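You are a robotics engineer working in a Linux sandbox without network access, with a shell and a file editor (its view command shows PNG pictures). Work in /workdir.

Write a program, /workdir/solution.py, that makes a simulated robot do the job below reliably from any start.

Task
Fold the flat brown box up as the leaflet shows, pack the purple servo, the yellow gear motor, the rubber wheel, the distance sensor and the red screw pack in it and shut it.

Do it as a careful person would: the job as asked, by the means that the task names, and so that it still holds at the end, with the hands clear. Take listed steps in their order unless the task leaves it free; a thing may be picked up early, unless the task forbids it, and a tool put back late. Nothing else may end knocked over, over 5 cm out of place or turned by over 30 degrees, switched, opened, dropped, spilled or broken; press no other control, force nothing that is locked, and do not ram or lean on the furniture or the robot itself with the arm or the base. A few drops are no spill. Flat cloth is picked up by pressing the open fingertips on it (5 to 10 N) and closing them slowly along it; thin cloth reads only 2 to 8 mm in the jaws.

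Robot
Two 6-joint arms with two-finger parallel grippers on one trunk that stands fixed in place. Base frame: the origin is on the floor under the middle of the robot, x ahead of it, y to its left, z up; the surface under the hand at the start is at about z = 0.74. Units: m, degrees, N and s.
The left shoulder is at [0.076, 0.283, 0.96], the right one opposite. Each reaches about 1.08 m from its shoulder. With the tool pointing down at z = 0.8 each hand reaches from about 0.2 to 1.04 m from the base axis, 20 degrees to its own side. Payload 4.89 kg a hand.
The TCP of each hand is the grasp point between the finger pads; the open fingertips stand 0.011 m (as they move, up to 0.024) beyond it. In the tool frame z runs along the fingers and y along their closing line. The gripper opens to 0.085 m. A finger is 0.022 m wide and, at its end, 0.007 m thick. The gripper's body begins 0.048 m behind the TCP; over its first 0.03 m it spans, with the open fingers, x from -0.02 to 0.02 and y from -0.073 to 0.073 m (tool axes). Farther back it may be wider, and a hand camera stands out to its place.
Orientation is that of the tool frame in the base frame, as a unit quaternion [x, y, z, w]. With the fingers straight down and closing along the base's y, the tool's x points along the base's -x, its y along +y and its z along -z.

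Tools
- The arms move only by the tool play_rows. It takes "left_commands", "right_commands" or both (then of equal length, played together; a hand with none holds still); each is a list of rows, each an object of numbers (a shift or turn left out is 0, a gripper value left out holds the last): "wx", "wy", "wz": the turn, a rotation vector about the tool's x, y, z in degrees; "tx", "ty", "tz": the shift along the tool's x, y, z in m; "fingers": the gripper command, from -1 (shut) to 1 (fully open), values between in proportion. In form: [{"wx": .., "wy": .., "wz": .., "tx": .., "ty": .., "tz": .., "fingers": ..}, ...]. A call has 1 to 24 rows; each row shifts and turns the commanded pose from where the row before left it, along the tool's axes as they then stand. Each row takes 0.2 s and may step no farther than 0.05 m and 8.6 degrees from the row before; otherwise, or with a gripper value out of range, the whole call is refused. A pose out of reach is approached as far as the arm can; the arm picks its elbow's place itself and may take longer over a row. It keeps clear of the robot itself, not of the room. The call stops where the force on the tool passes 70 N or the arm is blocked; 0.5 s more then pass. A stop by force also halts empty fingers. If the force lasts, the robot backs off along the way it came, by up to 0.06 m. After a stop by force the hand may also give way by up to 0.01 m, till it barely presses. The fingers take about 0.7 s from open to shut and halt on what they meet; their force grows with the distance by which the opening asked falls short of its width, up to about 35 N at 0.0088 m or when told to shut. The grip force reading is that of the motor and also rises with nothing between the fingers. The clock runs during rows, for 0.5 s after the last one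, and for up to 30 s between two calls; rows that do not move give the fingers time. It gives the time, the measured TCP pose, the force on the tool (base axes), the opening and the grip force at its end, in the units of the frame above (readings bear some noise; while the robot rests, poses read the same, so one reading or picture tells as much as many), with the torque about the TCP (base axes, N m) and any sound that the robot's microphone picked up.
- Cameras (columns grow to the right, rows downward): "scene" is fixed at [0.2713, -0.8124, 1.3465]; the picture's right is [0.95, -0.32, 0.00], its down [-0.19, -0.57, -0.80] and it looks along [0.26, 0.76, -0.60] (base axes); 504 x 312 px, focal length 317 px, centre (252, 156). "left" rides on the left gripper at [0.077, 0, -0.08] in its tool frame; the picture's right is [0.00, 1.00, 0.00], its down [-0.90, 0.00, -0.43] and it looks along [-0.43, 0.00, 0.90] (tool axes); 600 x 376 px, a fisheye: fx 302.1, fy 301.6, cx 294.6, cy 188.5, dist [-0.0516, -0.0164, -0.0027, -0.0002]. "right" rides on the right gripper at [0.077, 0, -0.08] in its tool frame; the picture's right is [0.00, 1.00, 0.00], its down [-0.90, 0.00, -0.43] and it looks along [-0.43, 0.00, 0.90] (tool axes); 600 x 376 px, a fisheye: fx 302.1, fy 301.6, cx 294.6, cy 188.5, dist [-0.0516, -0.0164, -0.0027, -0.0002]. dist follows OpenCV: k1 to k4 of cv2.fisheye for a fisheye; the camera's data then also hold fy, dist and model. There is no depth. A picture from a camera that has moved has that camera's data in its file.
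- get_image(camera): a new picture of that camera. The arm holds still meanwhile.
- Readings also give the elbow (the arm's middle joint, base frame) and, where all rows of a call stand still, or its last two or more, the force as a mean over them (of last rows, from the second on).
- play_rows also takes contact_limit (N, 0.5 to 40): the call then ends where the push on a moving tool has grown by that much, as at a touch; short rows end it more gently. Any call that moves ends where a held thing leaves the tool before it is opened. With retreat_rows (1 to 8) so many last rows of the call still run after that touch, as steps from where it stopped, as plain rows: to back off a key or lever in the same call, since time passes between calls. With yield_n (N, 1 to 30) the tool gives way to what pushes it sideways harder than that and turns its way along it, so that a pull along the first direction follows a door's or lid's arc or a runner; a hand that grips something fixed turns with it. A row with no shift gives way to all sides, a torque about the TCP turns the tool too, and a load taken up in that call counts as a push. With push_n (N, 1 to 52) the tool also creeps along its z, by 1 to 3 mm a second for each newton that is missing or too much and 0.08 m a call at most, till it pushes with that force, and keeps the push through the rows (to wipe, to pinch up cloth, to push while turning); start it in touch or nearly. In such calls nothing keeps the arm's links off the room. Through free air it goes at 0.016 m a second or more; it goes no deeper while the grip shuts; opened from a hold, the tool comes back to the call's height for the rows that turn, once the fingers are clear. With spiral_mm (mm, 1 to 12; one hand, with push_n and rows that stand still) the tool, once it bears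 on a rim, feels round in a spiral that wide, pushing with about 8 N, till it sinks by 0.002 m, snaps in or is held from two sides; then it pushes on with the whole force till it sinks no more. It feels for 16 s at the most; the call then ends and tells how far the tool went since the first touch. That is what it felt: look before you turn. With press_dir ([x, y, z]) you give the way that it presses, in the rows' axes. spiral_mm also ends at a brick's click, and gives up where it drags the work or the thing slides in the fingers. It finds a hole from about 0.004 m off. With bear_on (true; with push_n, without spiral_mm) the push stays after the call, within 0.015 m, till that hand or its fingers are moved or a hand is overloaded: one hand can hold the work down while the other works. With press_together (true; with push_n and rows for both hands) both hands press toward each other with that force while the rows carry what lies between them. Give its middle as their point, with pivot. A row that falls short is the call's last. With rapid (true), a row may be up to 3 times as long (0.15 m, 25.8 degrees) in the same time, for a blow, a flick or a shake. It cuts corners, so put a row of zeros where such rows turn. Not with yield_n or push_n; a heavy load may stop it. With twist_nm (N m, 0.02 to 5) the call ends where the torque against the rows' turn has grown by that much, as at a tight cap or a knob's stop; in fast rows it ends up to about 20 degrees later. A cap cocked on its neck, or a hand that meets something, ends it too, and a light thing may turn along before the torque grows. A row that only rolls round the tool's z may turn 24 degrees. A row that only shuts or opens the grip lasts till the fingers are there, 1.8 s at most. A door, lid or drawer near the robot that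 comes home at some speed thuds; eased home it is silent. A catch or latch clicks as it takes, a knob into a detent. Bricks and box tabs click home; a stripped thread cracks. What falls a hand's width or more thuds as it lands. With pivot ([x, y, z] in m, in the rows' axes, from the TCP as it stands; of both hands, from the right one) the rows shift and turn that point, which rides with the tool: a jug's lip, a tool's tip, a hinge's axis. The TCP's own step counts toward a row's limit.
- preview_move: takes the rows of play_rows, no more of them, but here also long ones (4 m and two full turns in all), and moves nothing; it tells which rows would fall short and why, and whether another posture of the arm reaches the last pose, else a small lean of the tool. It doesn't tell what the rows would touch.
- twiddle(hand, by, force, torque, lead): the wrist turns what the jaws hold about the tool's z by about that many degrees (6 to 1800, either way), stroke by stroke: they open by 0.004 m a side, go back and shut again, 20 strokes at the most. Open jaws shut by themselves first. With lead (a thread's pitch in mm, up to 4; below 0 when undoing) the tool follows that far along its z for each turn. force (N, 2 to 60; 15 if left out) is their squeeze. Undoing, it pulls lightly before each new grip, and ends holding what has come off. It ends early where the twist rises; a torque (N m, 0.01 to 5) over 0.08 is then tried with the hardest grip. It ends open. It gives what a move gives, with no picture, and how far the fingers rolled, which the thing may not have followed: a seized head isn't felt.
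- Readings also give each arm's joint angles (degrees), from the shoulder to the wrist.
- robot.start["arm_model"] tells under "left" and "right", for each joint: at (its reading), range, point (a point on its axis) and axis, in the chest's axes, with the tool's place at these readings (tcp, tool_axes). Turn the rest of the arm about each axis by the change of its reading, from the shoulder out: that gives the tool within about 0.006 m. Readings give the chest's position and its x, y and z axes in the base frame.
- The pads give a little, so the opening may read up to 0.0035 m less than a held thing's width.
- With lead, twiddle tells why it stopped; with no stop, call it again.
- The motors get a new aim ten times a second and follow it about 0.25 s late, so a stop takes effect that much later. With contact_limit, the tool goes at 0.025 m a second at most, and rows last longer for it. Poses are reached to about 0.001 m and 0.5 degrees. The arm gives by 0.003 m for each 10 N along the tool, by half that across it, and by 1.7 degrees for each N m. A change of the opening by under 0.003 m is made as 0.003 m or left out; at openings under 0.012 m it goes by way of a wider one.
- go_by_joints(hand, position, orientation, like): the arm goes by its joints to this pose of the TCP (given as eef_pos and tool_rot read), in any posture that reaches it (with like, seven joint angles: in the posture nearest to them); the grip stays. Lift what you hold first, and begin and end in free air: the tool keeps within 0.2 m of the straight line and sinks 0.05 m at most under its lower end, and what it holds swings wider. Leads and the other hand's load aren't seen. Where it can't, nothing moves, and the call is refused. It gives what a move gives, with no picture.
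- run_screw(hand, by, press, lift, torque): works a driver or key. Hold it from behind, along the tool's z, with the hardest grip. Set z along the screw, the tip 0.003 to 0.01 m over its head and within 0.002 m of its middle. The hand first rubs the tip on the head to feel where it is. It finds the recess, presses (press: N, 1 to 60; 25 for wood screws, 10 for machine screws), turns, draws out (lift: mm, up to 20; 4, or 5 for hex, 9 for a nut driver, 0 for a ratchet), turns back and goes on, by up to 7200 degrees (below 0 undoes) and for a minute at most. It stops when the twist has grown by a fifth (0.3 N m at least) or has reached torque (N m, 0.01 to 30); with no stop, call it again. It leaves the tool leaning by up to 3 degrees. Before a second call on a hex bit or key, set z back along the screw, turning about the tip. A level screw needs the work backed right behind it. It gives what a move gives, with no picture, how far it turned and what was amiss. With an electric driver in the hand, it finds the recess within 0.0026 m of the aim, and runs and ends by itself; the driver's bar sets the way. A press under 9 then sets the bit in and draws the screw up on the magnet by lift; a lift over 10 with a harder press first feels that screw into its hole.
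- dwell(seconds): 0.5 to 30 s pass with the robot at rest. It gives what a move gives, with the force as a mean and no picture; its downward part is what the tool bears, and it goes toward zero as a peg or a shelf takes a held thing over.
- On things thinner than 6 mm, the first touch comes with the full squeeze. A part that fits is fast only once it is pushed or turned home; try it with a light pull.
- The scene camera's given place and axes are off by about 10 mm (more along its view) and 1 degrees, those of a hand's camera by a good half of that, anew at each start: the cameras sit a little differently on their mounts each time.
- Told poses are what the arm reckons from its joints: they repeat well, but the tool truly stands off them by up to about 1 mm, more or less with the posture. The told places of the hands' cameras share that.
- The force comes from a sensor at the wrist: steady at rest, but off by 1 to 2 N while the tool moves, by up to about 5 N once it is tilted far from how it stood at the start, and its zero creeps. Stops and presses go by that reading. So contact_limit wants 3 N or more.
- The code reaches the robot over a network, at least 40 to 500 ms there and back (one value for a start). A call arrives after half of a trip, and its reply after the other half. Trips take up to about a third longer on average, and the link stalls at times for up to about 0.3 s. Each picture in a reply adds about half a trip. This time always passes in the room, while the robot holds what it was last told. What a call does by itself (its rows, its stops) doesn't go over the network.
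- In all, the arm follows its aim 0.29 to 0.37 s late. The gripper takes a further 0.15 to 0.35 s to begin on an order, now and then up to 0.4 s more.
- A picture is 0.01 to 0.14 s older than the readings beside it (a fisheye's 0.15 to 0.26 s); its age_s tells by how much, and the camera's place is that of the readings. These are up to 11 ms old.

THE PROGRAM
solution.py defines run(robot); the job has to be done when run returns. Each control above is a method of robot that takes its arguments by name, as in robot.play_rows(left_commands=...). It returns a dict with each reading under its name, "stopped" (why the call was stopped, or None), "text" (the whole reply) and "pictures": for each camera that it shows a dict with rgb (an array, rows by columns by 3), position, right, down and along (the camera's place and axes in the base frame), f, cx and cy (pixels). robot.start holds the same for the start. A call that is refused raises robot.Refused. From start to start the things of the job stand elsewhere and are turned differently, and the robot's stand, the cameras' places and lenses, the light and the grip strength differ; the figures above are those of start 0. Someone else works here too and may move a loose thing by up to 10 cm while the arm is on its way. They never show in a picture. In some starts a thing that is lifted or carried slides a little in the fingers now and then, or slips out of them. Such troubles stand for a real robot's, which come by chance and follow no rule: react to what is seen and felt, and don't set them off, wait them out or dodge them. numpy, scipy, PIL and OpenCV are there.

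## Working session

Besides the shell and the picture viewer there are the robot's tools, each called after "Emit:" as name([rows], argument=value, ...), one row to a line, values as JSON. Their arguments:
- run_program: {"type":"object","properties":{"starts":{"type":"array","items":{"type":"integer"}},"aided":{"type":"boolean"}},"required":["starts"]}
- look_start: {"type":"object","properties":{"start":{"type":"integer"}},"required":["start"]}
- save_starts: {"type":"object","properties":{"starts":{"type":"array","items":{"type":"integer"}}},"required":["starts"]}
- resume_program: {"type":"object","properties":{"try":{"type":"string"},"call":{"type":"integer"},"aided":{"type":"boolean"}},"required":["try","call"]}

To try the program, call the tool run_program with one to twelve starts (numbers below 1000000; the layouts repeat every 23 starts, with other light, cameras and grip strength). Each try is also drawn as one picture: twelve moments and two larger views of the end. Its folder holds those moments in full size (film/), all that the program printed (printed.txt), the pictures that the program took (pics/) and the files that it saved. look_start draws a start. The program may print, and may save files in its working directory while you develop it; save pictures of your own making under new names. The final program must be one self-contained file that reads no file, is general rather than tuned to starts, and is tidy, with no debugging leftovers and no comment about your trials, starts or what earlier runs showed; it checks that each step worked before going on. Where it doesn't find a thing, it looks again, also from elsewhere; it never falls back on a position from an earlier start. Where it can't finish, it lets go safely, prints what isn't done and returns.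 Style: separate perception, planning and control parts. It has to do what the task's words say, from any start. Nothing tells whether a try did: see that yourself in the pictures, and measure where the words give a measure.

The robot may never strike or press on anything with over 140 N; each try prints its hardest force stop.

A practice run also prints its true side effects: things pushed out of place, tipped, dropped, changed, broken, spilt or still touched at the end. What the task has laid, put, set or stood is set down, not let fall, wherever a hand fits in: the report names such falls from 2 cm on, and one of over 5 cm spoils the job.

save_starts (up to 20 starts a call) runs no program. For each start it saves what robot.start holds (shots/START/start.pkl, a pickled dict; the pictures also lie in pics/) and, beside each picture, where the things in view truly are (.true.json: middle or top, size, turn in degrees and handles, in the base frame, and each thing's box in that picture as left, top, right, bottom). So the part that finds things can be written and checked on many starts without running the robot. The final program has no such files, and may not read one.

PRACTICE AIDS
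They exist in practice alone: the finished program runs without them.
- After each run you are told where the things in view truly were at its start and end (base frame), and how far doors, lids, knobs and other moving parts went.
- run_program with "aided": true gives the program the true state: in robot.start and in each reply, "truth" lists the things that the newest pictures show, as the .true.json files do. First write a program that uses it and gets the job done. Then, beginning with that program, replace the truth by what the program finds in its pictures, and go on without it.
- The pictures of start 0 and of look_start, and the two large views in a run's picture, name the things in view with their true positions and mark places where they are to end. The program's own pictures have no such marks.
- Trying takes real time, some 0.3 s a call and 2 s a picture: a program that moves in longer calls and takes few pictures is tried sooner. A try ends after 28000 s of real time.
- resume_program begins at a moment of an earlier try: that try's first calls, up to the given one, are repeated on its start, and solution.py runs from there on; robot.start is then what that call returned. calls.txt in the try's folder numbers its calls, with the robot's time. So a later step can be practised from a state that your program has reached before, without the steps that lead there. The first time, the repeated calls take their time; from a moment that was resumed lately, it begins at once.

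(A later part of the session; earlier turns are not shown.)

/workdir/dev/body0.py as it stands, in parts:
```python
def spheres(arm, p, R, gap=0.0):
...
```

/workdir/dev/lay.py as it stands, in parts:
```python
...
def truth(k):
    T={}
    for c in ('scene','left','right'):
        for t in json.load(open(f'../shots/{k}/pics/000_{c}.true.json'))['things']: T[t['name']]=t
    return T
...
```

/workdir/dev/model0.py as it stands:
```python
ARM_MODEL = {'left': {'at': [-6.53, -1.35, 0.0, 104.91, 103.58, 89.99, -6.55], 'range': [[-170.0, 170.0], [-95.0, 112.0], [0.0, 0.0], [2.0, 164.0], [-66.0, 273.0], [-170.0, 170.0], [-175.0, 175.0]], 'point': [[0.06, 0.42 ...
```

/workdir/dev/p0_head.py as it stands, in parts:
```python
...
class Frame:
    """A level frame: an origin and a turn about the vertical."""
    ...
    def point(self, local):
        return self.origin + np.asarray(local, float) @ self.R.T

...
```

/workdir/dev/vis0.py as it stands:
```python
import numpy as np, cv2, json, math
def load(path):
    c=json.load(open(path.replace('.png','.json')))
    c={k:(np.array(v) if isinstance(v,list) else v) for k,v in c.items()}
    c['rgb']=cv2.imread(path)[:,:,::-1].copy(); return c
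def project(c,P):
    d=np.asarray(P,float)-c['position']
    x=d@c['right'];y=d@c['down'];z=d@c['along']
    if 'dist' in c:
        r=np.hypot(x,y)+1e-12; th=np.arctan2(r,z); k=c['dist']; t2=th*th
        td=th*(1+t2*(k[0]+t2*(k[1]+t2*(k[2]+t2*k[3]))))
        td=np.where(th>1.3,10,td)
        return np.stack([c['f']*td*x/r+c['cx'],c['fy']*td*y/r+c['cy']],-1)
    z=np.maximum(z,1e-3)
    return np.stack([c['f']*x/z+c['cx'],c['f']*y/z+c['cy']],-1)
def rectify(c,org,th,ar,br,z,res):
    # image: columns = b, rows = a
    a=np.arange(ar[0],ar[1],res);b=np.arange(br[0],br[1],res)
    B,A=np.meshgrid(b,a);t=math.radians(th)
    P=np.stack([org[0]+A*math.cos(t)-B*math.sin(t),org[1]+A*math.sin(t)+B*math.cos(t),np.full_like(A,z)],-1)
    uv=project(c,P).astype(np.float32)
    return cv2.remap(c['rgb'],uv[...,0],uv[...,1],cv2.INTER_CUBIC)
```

View /tmp/l0.png

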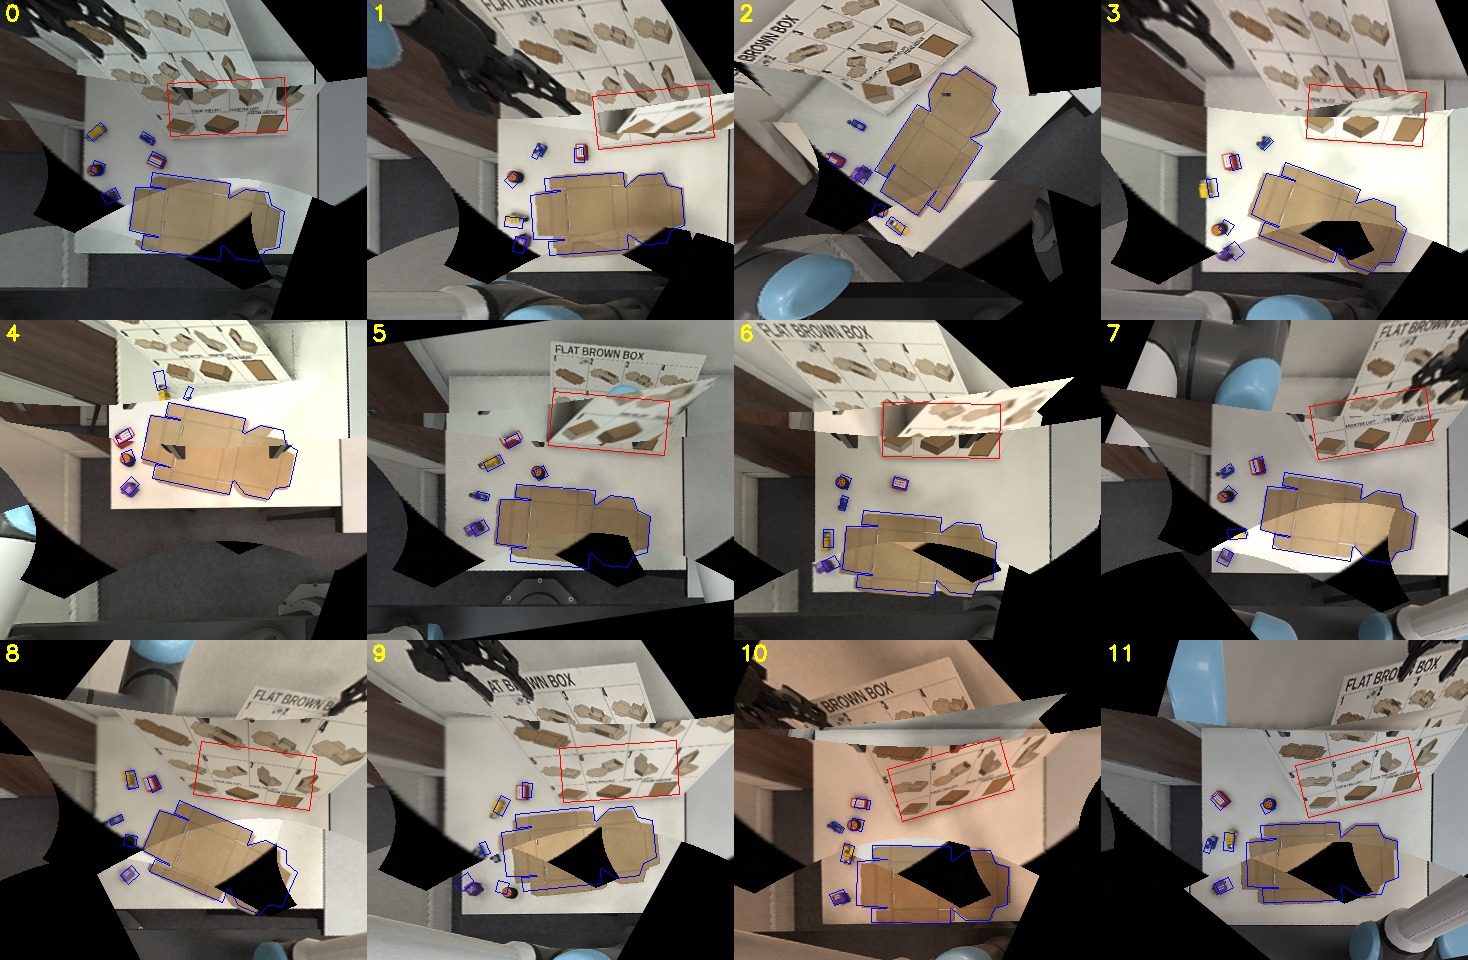

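View /tmp/l1.png

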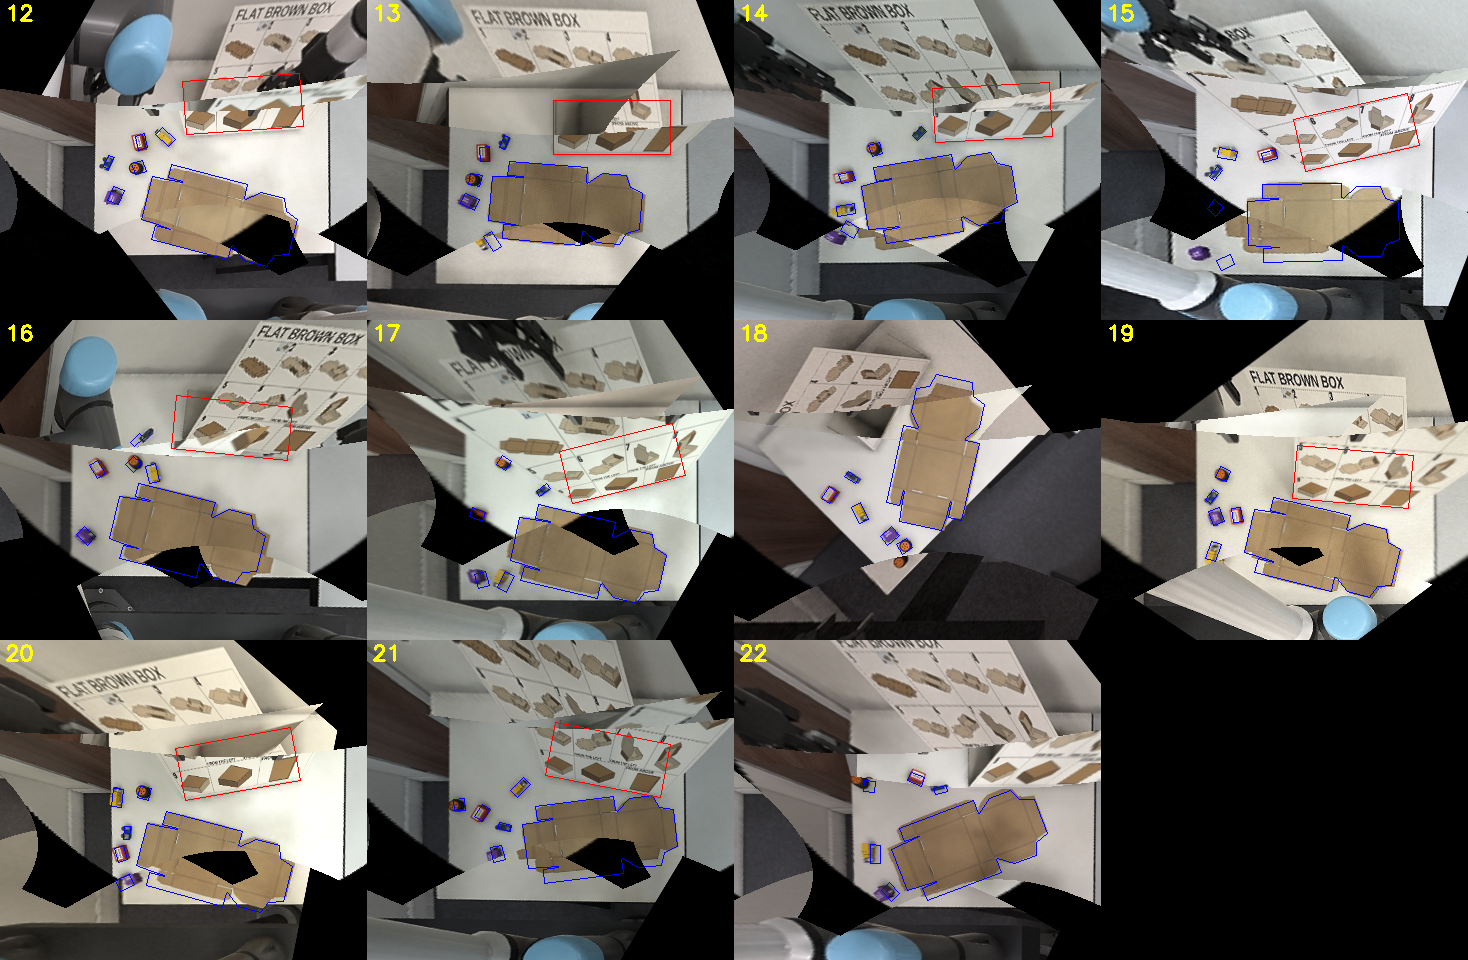

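```bash
cd /workdir/dev; cat > /tmp/it.py <<'E'
exec(open('lay.py').read().split("if __name__")[0])
import glob
names=('purple servo','yellow gear motor','rubber wheel','distance sensor','red screw pack')
rows=[]
for n in names:
    c=[]
    for k in range(23):
        T=truth(k)
        if n not in T: continue
        t=T[n]; cam=load(f'../shots/{k}/pics/000_left.png'); uv=project(cam,np.array(t['centre']))
        if 40<uv[0]<560 and 30<uv[1]<250:
            d=np.array(t['centre'])-cam['position']; c.append((np.hypot(d[0],d[1])*2+np.linalg.norm(d),k))
    c.sort(); tiles=[]
    for _,k in c[:6]:
        t=truth(k)[n]; cam=load(f'../shots/{k}/pics/000_left.png')
        F=Frame(np.array(t['centre'])*1000,t['yaw']); g=np.arange(-50,50,0.45); U,V=np.meshgrid(g,-g)
        uv=project(cam,F.point(np.stack([U,V,0*U+5],-1))/1000).astype(np.float32)
        im=cv2.remap(cam['rgb'],uv[...,0],uv[...,1],cv2.INTER_CUBIC)[...,::-1].copy()
        w,d=np.array(t['size'][:2])*500; cv2.rectangle(im,(int((50-w)/.45),int((50-d)/.45)),(int((50+w)/.45),int((50+d)/.45)),(0,255,0),1); tiles.append(im)
    while len(tiles)<6: tiles.append(np.zeros((223,223,3),np.uint8))
    rows.append(np.hstack(tiles))
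cv2.imwrite('/tmp/m.png',np.vstack(rows))
E
python3 /tmp/it.py; ls ../runs | head -50 | tr '\n' ' '
```

```text
003_start0 004_start0 005_start4 006_start0 007_start0 008_start0 009_start0 010_start0 011_start0 012_start0 013_start0 014_start0 015_start0 016_start0 017_start0 018_start0 019_start0 020_start0 021_start0 022_start0 023_start0 024_start0 025_start0 026_start0 027_start0 028_start0 029_start0 030_start0 031_start0 032_start0 033_start0 034_start0 035_start0 036_start0 037_start0 Traceback (most recent call last):
  File "/tmp/it.py", line 1, in <module>
    exec(open('lay.py').read().split("if __name__")[0])
    ~~~~^^^^^^^^^^^^^^^^^^^^^^^^^^^^^^^^^^^^^^^^^^^^^^^
  File "<string>", line 3, in <module>
ModuleNotFoundError: No module named 'vis0'
```

View /tmp/m.png

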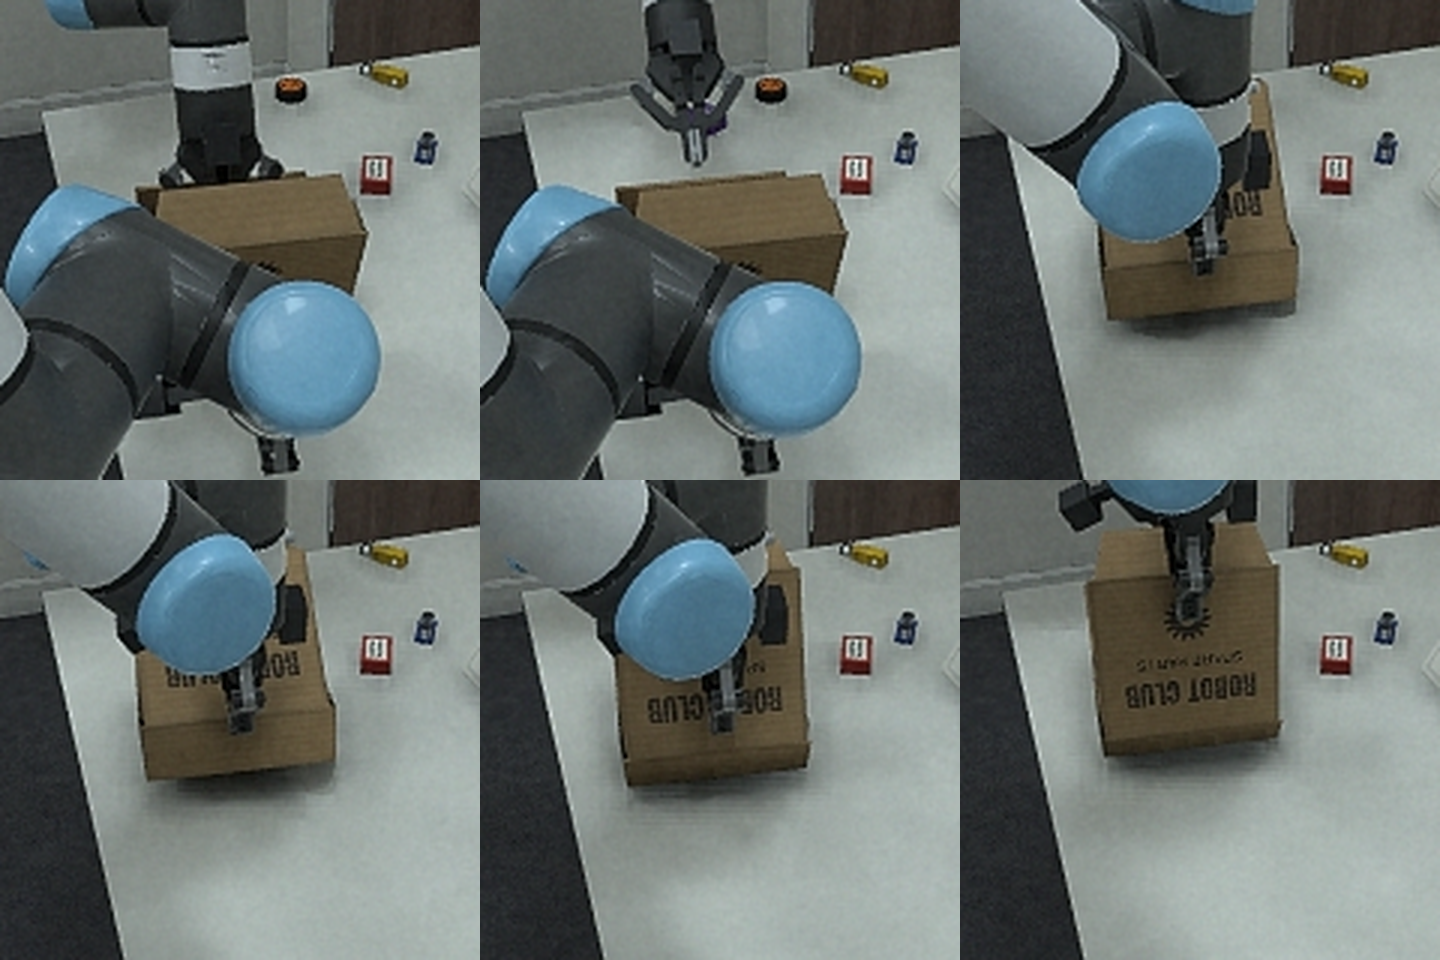

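```bash
cd /workdir/dev; PYTHONPATH=. python3 /tmp/it.py
```

```text
Traceback (most recent call last):
  File "/tmp/it.py", line 1, in <module>
    exec(open('lay.py').read().split("if __name__")[0])
    ~~~~^^^^^^^^^^^^^^^^^^^^^^^^^^^^^^^^^^^^^^^^^^^^^^^
  File "<string>", line 1, in <module>
  File "<string>", line 11, in <module>
ModuleNotFoundError: No module named 'cv2'
```

View /tmp/m.png

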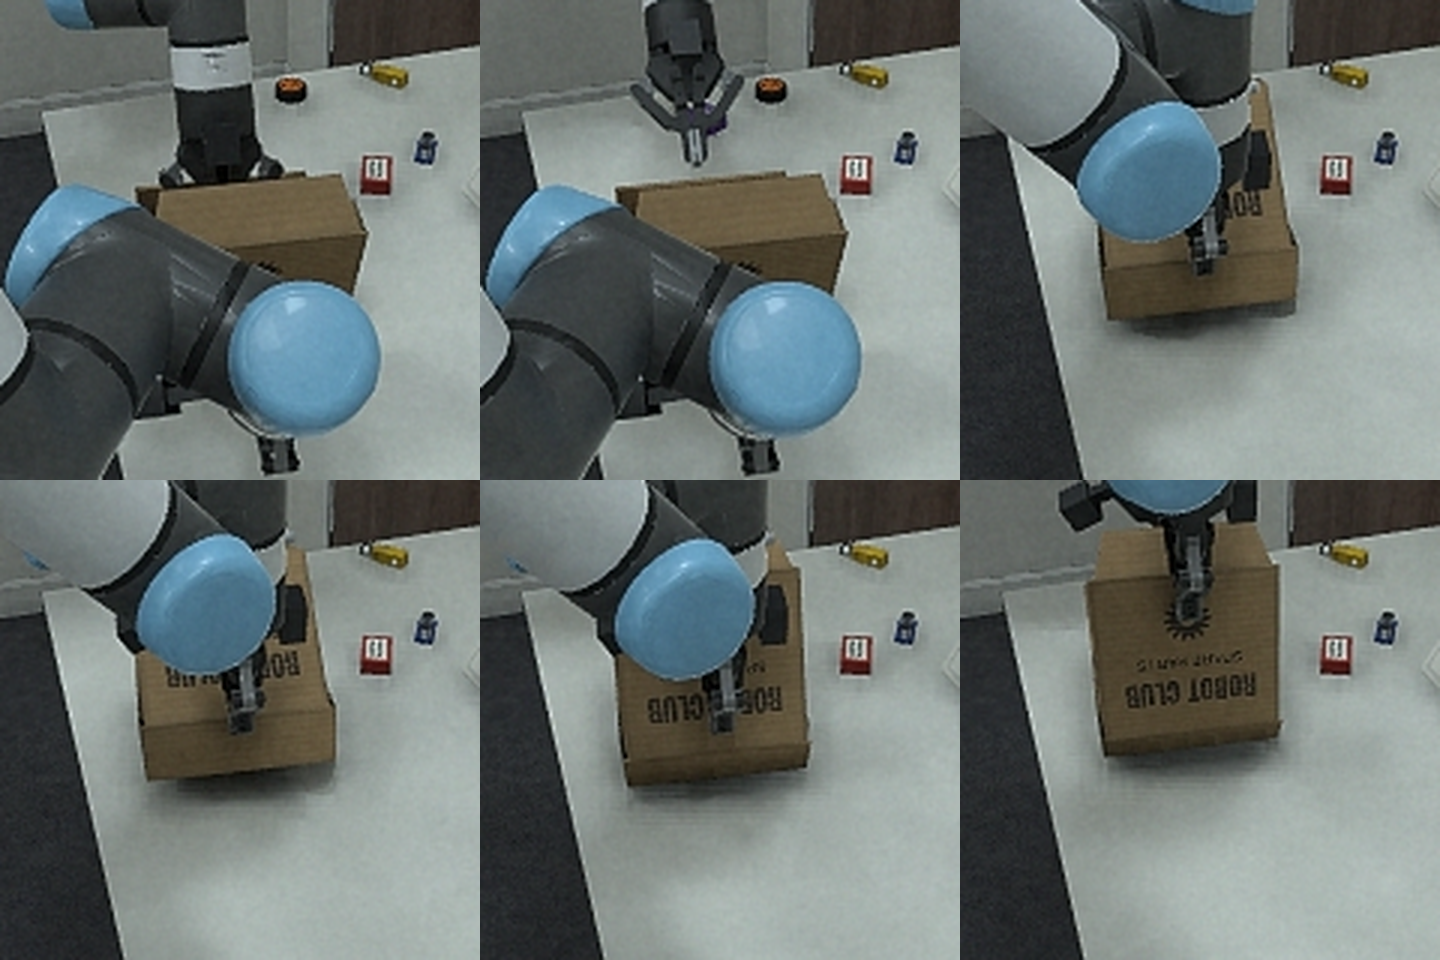

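```bash
cd /workdir/dev; cp /tmp/it.py it.py; python3 it.py && echo ok
```

```text
ok
```

View /tmp/m.png

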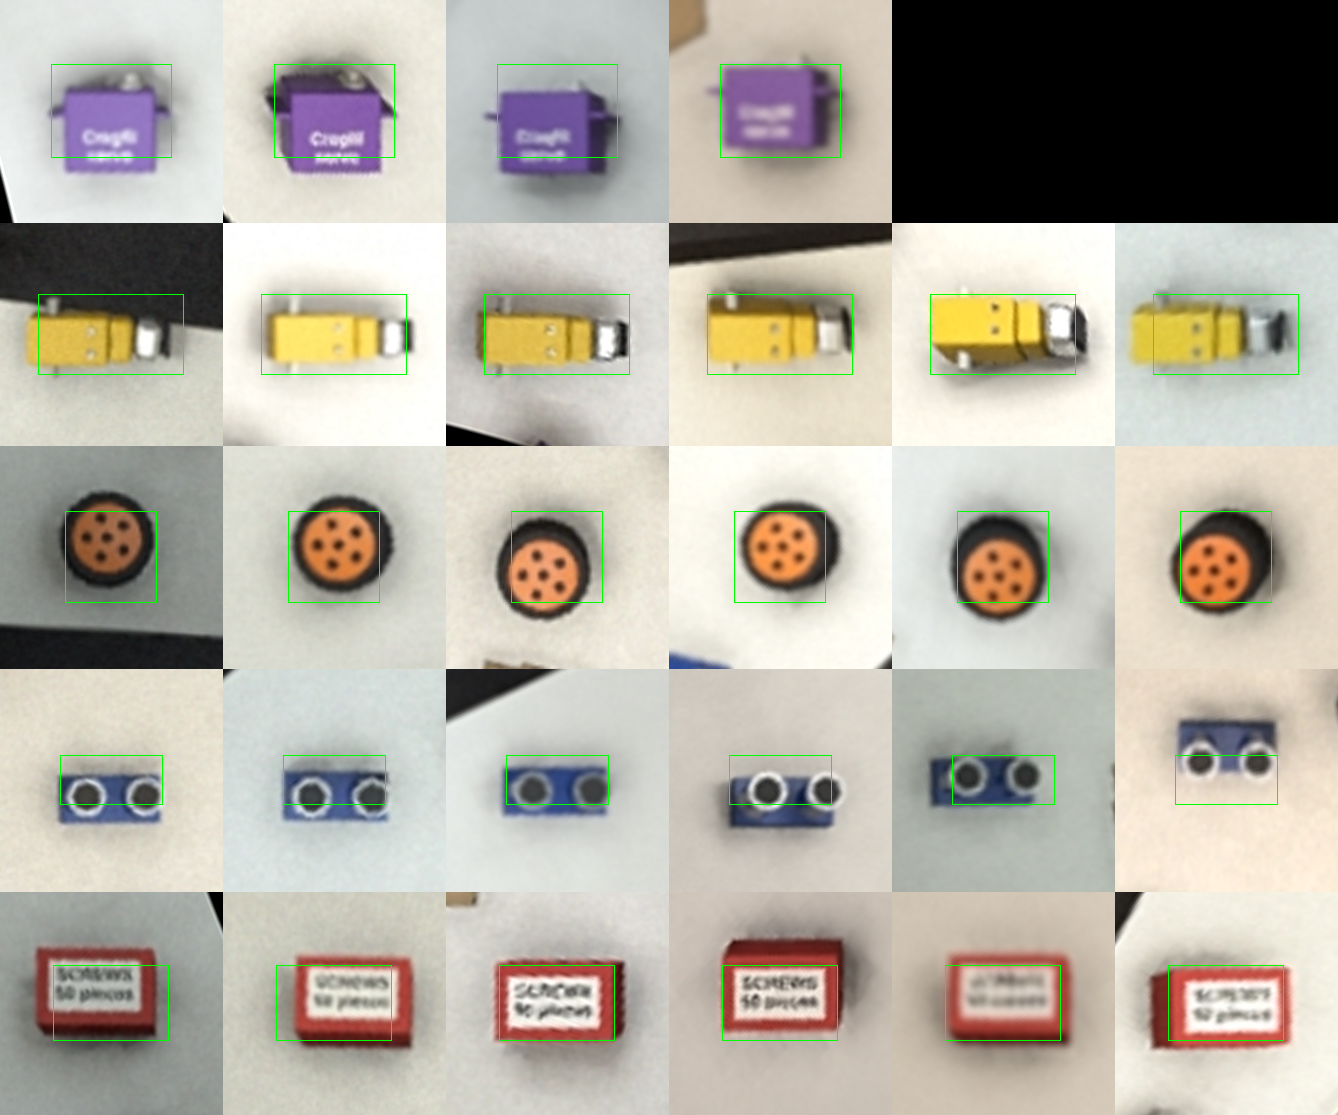

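```bash
mkdir -p /workdir/dev/src; cd /workdir/dev/src
cat > s1_geometry.py <<'E'
"""Fold a flat mailer box, pack five parts into it and shut it, with two arms.

All lengths are millimetres, all angles degrees. The box frame has its origin in
the middle of the box's floor on the table: a runs across the box, b toward its
front wall, z up. A hand's pose is that of its closed fingertips.
"""
import functools
import itertools
import math
from collections import namedtuple

import cv2
import numpy as np
from scipy.optimize import least_squares, minimize
from scipy.spatial.transform import Rotation

# ------------------------------------------------------------------ geometry

X, Y, Z = np.eye(3)
TABLE = 740.0
HANDS = ("left", "right")
Pose = namedtuple("Pose", "p R")
Block = namedtuple("Block", "centre R half")


class Trouble(Exception):
    """A step could not be done."""


def other(hand):
    return "right" if hand == "left" else "left"


def sin(angle):
    return math.sin(math.radians(angle))


def cos(angle):
    return math.cos(math.radians(angle))


def length(v):
    return np.linalg.norm(v, axis=-1)


def unit(v):
    return v / np.maximum(length(v), 1e-12)[..., None]


def wrap(angle):
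    return (angle + 180.0) % 360.0 - 180.0


def turn(axis, angle):
    return cv2.Rodrigues(axis * math.radians(angle))[0]


def heading(angle):
    return np.array([cos(angle), sin(angle), 0.0])


def azimuth(v):
    return math.degrees(math.atan2(v[1], v[0]))


def attitude(camera, lean=0.0, toward=0.0):
    """Fingers down, the camera at an azimuth, the wrist leaning toward another one."""
    upright = np.column_stack([heading(camera), heading(camera - 90.0), -Z])
    return turn(heading(toward + 90.0), lean) @ upright


def raised(pose, height):
    """The pose moved straight up to a height, unless it is above that already."""
    return Pose(np.append(pose.p[:2], max(pose.p[2], height)), pose.R)


def distance_to(blocks, points):
    """How far each point is from the nearest block."""
    nearest = np.full(points.shape[:-1], 1e3)
    for block in blocks:
        outside = np.abs((points - block.centre) @ block.R) - block.half
        nearest = np.minimum(nearest, length(np.maximum(outside, 0)))
    return nearest


class Frame:
    """A level frame: a place on the table and a turn about the vertical."""

    def __init__(self, x, y, angle, height=0.0):
        self.origin = np.array([x, y, TABLE + height])
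        self.angle = float(angle)
        self.R = turn(Z, angle)

    def point(self, local):
        return self.origin + np.asarray(local, float) @ self.R.T

    def local(self, point):
        return (point - self.origin) @ self.R

    def pose(self, local):
        return Pose(self.point(local.p), self.R @ local.R)

    def moved(self, a, b, angle, height=0.0):
        x, y, z = self.point((a, b, height))
        return Frame(x, y, self.angle + angle, z - TABLE)

    def apart(self, frame, radius):
        """How far a point at this radius may lie from its twin in another frame."""
        return length(frame.origin - self.origin) + radius * abs(math.radians(wrap(frame.angle - self.angle)))


# ----------------------------------------------------- the box and the parts

CARD = 3.0
Panel = namedtuple("Panel", "parent hinge out outline")
Part = namedtuple("Part", "size grip width slot")


def die_cut():
    """The panels of the flat blank, each after the one that it hangs on."""
    def mirrored(half):
        return half + [(-a, b) for a, b in reversed(half)]

    panels = {
        "floor": Panel(None, (0, 0), 0, mirrored([(86.5, -86.5), (86.5, 86.5)])),
        "front wall": Panel("floor", (0, 86.5), 90, mirrored([(86.5, 86.5), (86.5, 140)])),
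        "wall top": Panel("front wall", (0, 140), 90, mirrored([(83, 140), (83, 146.3)])),
        "inner wall": Panel("wall top", (0, 146.3), 90, mirrored([(79, 146.3), (79, 196)])),
        "back wall": Panel("floor", (0, -86.5), 270, mirrored([(86.5, -86.5), (86.5, -139.7)])),
        "lid": Panel("back wall", (0, -139.7), 270, mirrored([(82.5, -139.7), (82.5, -302.7)])),
        "flap": Panel("lid", (0, -302.7), 270, mirrored([(78, -302.7), (78, -325), (66, -348)])),
    }
    wing = [(82.5, -147), (112, -190), (126, -205), (126, -282), (82.5, -297)]
    ear = [(89.5, 83.3), (139, 83.3), (139, 122), (129, 142.3), (89.5, 142.3)]
    side = [(86.5, -83.3), (140, -83.3), (140, 83.3), (86.5, 83.3)]
    for name, s, out in (("far", 1, 0), ("near", -1, 180)):
        panels[name + " side"] = Panel("floor", (86.5 * s, 0), out, [(a * s, b) for a, b in side])
        panels[name + " wing"] = Panel("lid", (82.5 * s, -225), out, [(a * s, b) for a, b in wing])
        for end, e in (("front", 1), ("back", -1)):
            panels[f"{name} {end} ear"] = Panel(name + " side", (90 * s, 83.3 * e), 90 * e,
                                                [(a * s, b * e) for a, b in ear])
    return panels


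PANELS = die_cut()

# Each part's size, where along it the jaws take it, how wide it is there, and its place in the box.
PARTS = {
    "purple servo": Part((54, 42, 20), -6, 36, (42, -40, 90)),
    "yellow gear motor": Part((65, 36, 19), -4, 22, (46, 32, 90)),
    "rubber wheel": Part((41, 41, 18), 0, 41, (-30, -36, 0)),
    "distance sensor": Part((46, 22, 18), 0, 20, (-3, 13, 90)),
    "red screw pack": Part((52, 34, 18), 0, 34, (-46, 41, 0)),
}


def family(name):
    """A panel and all that hang on it."""
    return [name] + [n for child, panel in PANELS.items() if panel.parent == name for n in family(child)]


class Box:
    """Where the box is and how far each of its creases is folded."""

    def __init__(self, frame, angles=None):
        self.frame = frame
        self.angles = angles or dict.fromkeys(PANELS, 0.0)

    def folded(self, angles):
        return Box(self.frame, {**self.angles, **angles})

    @functools.cached_property
    def placed(self):
        """For each panel, the motion that takes its points from the flat blank to the base frame."""
        poses = {None: Pose(self.frame.origin, self.frame.R)}
        for name, panel in PANELS.items():
            hinge, parent = np.array([*panel.hinge, CARD / 2]), poses[panel.parent]
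            fold = turn(heading(panel.out - 90), self.angles[name])
            poses[name] = Pose(parent.p + parent.R @ (hinge - fold @ hinge), parent.R @ fold)
        return poses

    def points(self, name, flat):
        return self.placed[name].p + np.asarray(flat, float) @ self.placed[name].R.T

    def blocks(self, without=(), above=8.0):
        """The panels that stand up from the table."""
        blocks = []
        for name, panel in PANELS.items():
            corners = np.insert(np.array(panel.outline, float), 2, CARD / 2, axis=1)
            if name not in without and self.points(name, corners)[:, 2].max() > TABLE + above:
                low, high = corners.min(0), corners.max(0)
                blocks.append(Block(self.points(name, (low + high) / 2), self.placed[name].R,
                                    (high - low + CARD * Z) / 2))
        return blocks


class Scene:
    """What is known of the things on the table."""

    def __init__(self):
        self.box = None
        self.parts = {}
        self.leaflet = Block(np.array([800.0, 0.0, TABLE + 135]), np.eye(3), np.array([520.0, 900.0, 135.0]))

    def part_blocks(self, without=None):
        return [Block(frame.point(PARTS[name].size[2] / 2 * Z), frame.R, np.array(PARTS[name].size) / 2)
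                for name, frame in self.parts.items() if name != without]


E
cat > s2_arm.py <<'E'
# ------------------------------------------------------------------ the arms

TIP = 24.0          # closed fingertips beyond the TCP
MAX_GAP = 85.0
PAD = 11.0          # half a finger's width
NAIL = 6.35         # a fingertip's thickness
KNUCKLE = 13.0      # a finger's thickness above its tip

# The robot's body as spheres. Links: how many, radius, and the room that the robot keeps round them.
LINK_SPHERES = {"base": (3, 60, 26), "shoulder": (3, 60, 26), "upper arm": (8, 50, 26), "elbow": (3, 55, 20),
                "forearm": (9, 38, 20), "wrist 1": (4, 40, 20), "wrist 2": (3, 40, 20), "wrist 3": (5, 40, 14)}
# Hand: tool x, tool y, height above the fingertips, radius, and its share in a jaw's travel.
HAND_SPHERES = np.array(
    [(0, 0, 103, 36, 0), (-33, 0, 130, 24, 0), (50, 0, 125, 18, 0), (80, 16, 120, 19, 0), (80, -16, 120, 19, 0)]
    + [(0, s * y, height, radius, s * share) for s in (1, -1) for y, height, radius, share in
       ((45, 92, 20, 0.2), (28, 70, 19, 0.6), (13, 50, 14, 1), (1, 32, 12, 1), (1, 12, 12, 1))])
LINK_OF = np.array([name for name, (count, _, _) in LINK_SPHERES.items() for _ in range(count)]
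                   + ["finger" if height < 40 else "hand" for height in HAND_SPHERES[:, 2]])
RADIUS = np.array([r for count, r, _ in LINK_SPHERES.values() for _ in range(count)] + list(HAND_SPHERES[:, 3]))
PADDED = RADIUS + [LINK_SPHERES[name][2] if name in LINK_SPHERES else 5 for name in LINK_OF]
FINGERS = LINK_OF == "finger"
OWN_PAIRS = np.nonzero(
    np.outer(np.isin(LINK_OF, ["base", "shoulder", "upper arm"]),
             np.isin(LINK_OF, ["wrist 1", "wrist 2", "wrist 3", "hand", "finger"]))
    | np.outer(LINK_OF == "forearm", LINK_OF == "hand"))


def shortening(gap):
    """How far the fingertips draw back as the jaws open."""
    return 57.0 - math.sqrt(57.0**2 - (gap / 2 - 5.5)**2)


def room_between(first, second):
    """The clearance between each of the first and each of the second postures of the two arms."""
    a, b = (np.float32(centres.reshape(-1, 3) - TABLE * Z) for centres in (first, second))
    squared = np.sum(a * a, 1)[:, None] + np.sum(b * b, 1) - 2 * a @ b.T
    apart = np.sqrt(np.maximum(squared, 0)).reshape(len(first), len(PADDED), len(second), len(PADDED))
    return ((apart - np.float32(PADDED)).min(3) - PADDED[:, None]).min(1)


class Arm:
    """Kinematics of one arm in its elbow-up posture."""

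    def __init__(self, model, chest, side):
        point = np.array(model["point"]) * 1000 + chest
        self.side = side
        self.base = point[0]
        self.upper = length(np.cross(point[3] - point[1], model["axis"][1]))
        self.fore = length(point[4] - point[3])
        self.offset = abs((point[5] - point[0]) @ np.array(model["axis"][1]))
        self.wrist = length(np.cross(point[6] - point[5], model["axis"][6]))
        self.tool = abs((point[5] - chest - np.array(model["tcp"]) * 1000) @ np.array(model["axis"][6])) + TIP
        self.range = np.delete(np.array(model["range"]), 2, axis=0)

    def wrist_axes(self, p, along):
        """The wrist's centre, the shoulder's pan, the level axis of the arm's plane and the axis of wrist 2."""
        centre = p - self.tool * along
        d = centre - self.base
        radius = np.maximum(np.hypot(d[..., 0], d[..., 1]), self.offset + 1)
        pan = np.arctan2(d[..., 1], d[..., 0]) + self.side * np.arcsin(self.offset / radius)
        out = np.stack([np.cos(pan), np.sin(pan), 0 * pan], -1)
        return centre, pan, out, unit(np.cross(along, np.cross(Z, out)))

    def roll(self, p, R):
        w = self.wrist_axes(p, R[..., 2])[3]
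        return self.side * np.arctan2(-np.sum(w * R[..., 1], -1), -np.sum(w * R[..., 0], -1))

    def body(self, p, R, gap):
        """For arrays of poses: the spheres' centres, and how far the arm is from its limits and from itself."""
        along = R[..., 2]
        centre, pan, out, w = self.wrist_axes(p, along)
        n = -self.side * np.cross(Z, out)
        knee = centre - self.wrist * w
        r, z = np.sum((knee - self.base) * out, -1), (knee - self.base)[..., 2]
        span = np.hypot(r, z)
        bend = np.arccos(np.clip((span**2 - self.upper**2 - self.fore**2) / (2 * self.upper * self.fore), -1, 1))
        lift = np.arctan2(r, z) - np.arctan2(self.fore * np.sin(bend), self.upper + self.fore * np.cos(bend))
        pitch = lift + bend + np.pi / 2 - np.arctan2(np.sum(w * out, -1), w[..., 2])
        swing = np.arccos(np.clip(np.sum(along * n, -1), -1, 1))
        joints = np.degrees(np.stack([-self.side * pan, lift, bend, pitch, swing, self.roll(p, R)], -1))

        base = self.base + 0 * out
        upper = self.upper * (np.sin(lift)[..., None] * out + np.cos(lift)[..., None] * Z)
        elbow, end = base + upper + 7 * n, knee + (7 - self.offset) * n
        rods = [(base - 100 * Z, base + 20 * Z), (base + 38 * n, base + 158 * n),
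                (base + 138 * n + 0.12 * upper, base + 138 * n + 0.9 * upper), (elbow + 20 * n, elbow + 140 * n),
                (elbow + 0.1 * (end - elbow), elbow + 0.92 * (end - elbow)), (end - 25 * n, end + 90 * n),
                (knee - 10 * w, knee + 70 * w), (centre - 20 * along, centre + 115 * along)]
        links = [np.linspace(a, b, count, axis=-2) for (a, b), (count, _, _) in zip(rods, LINK_SPHERES.values())]
        x, y, height, _, share = HAND_SPHERES.T
        hand = np.column_stack([x, y + share * gap / 2, -height - np.abs(share) * shortening(gap)])
        centres = np.concatenate(links + [p[..., None, :] + hand @ np.swapaxes(R, -1, -2)], -2)

        i, j = OWN_PAIRS
        own = (length(centres[..., i, :] - centres[..., j, :]) - PADDED[i] - PADDED[j]).min(-1)
        travel = np.minimum(joints - self.range[:, 0], self.range[:, 1] - joints).min(-1)
        return centres, np.minimum(np.minimum(own, 4 * (travel - 3)), self.upper + self.fore - span - 5)

    def between(self, start, end):
        """Poses on a straight line, with the last joint turning the way that its range allows."""
        first, last = (math.degrees(self.roll(*pose)) for pose in (start, end))
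        count = math.ceil(max(2, abs(last - first) / 16, length(end.p - start.p) / 40))
        poses = []
        for s in np.linspace(0, 1, count + 1)[1:]:
            p, along = start.p + s * (end.p - start.p), unit(start.R[:, 2] + s * (end.R[:, 2] - start.R[:, 2]))
            x = turn(along, -self.side * (first + s * (last - first))) @ -self.wrist_axes(p, along)[3]
            poses.append(Pose(p, np.column_stack([x, np.cross(along, x), along])))
        return poses


E
cd ..; python3 - <<'E'
exec(open('src/s1_geometry.py').read()); exec(open('src/s2_arm.py').read()); exec(open('model0.py').read())
A=Arm(ARM_MODEL['left'],np.array([0,0,960.]),1); print(A.upper,A.fore,A.offset,A.wrist,A.tool)
R=attitude(180); p=np.array([543.3,340.6,1051.1-24]); c,e=A.body(p,R,85); print(c.shape,e,math.degrees(A.roll(p,R)))
import pickle; s=pickle.load(open('../shots/0/start.pkl','rb')); print([k for k in s])
b=Box(Frame(0,0,0)).folded({'far side':90,'far front ear':90}); print(b.points('far front ear',[(139,142,1.5)]))
E
```

```text
425.0151338087704 392.00399232660885 133.99696999999998 100.00276293863075 266.03754000000004
(53, 3) 109.61511682526947 -6.548187621354134
['stopped', 'text', 't', 'left_eef_pos', 'left_tool_rot', 'left_force', 'left_ft_torque', 'left_finger_gap', 'left_grasp_force', 'left_joint angles', 'left_elbow', 'right_eef_pos', 'right_tool_rot', 'right_force', 'right_ft_torque', 'right_finger_gap', 'right_grasp_force', 'right_joint angles', 'right_elbow', 'chest position', 'chest axes', 'pictures', 'arm_model']
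[[ 27.8  83.3 794. ]]
```

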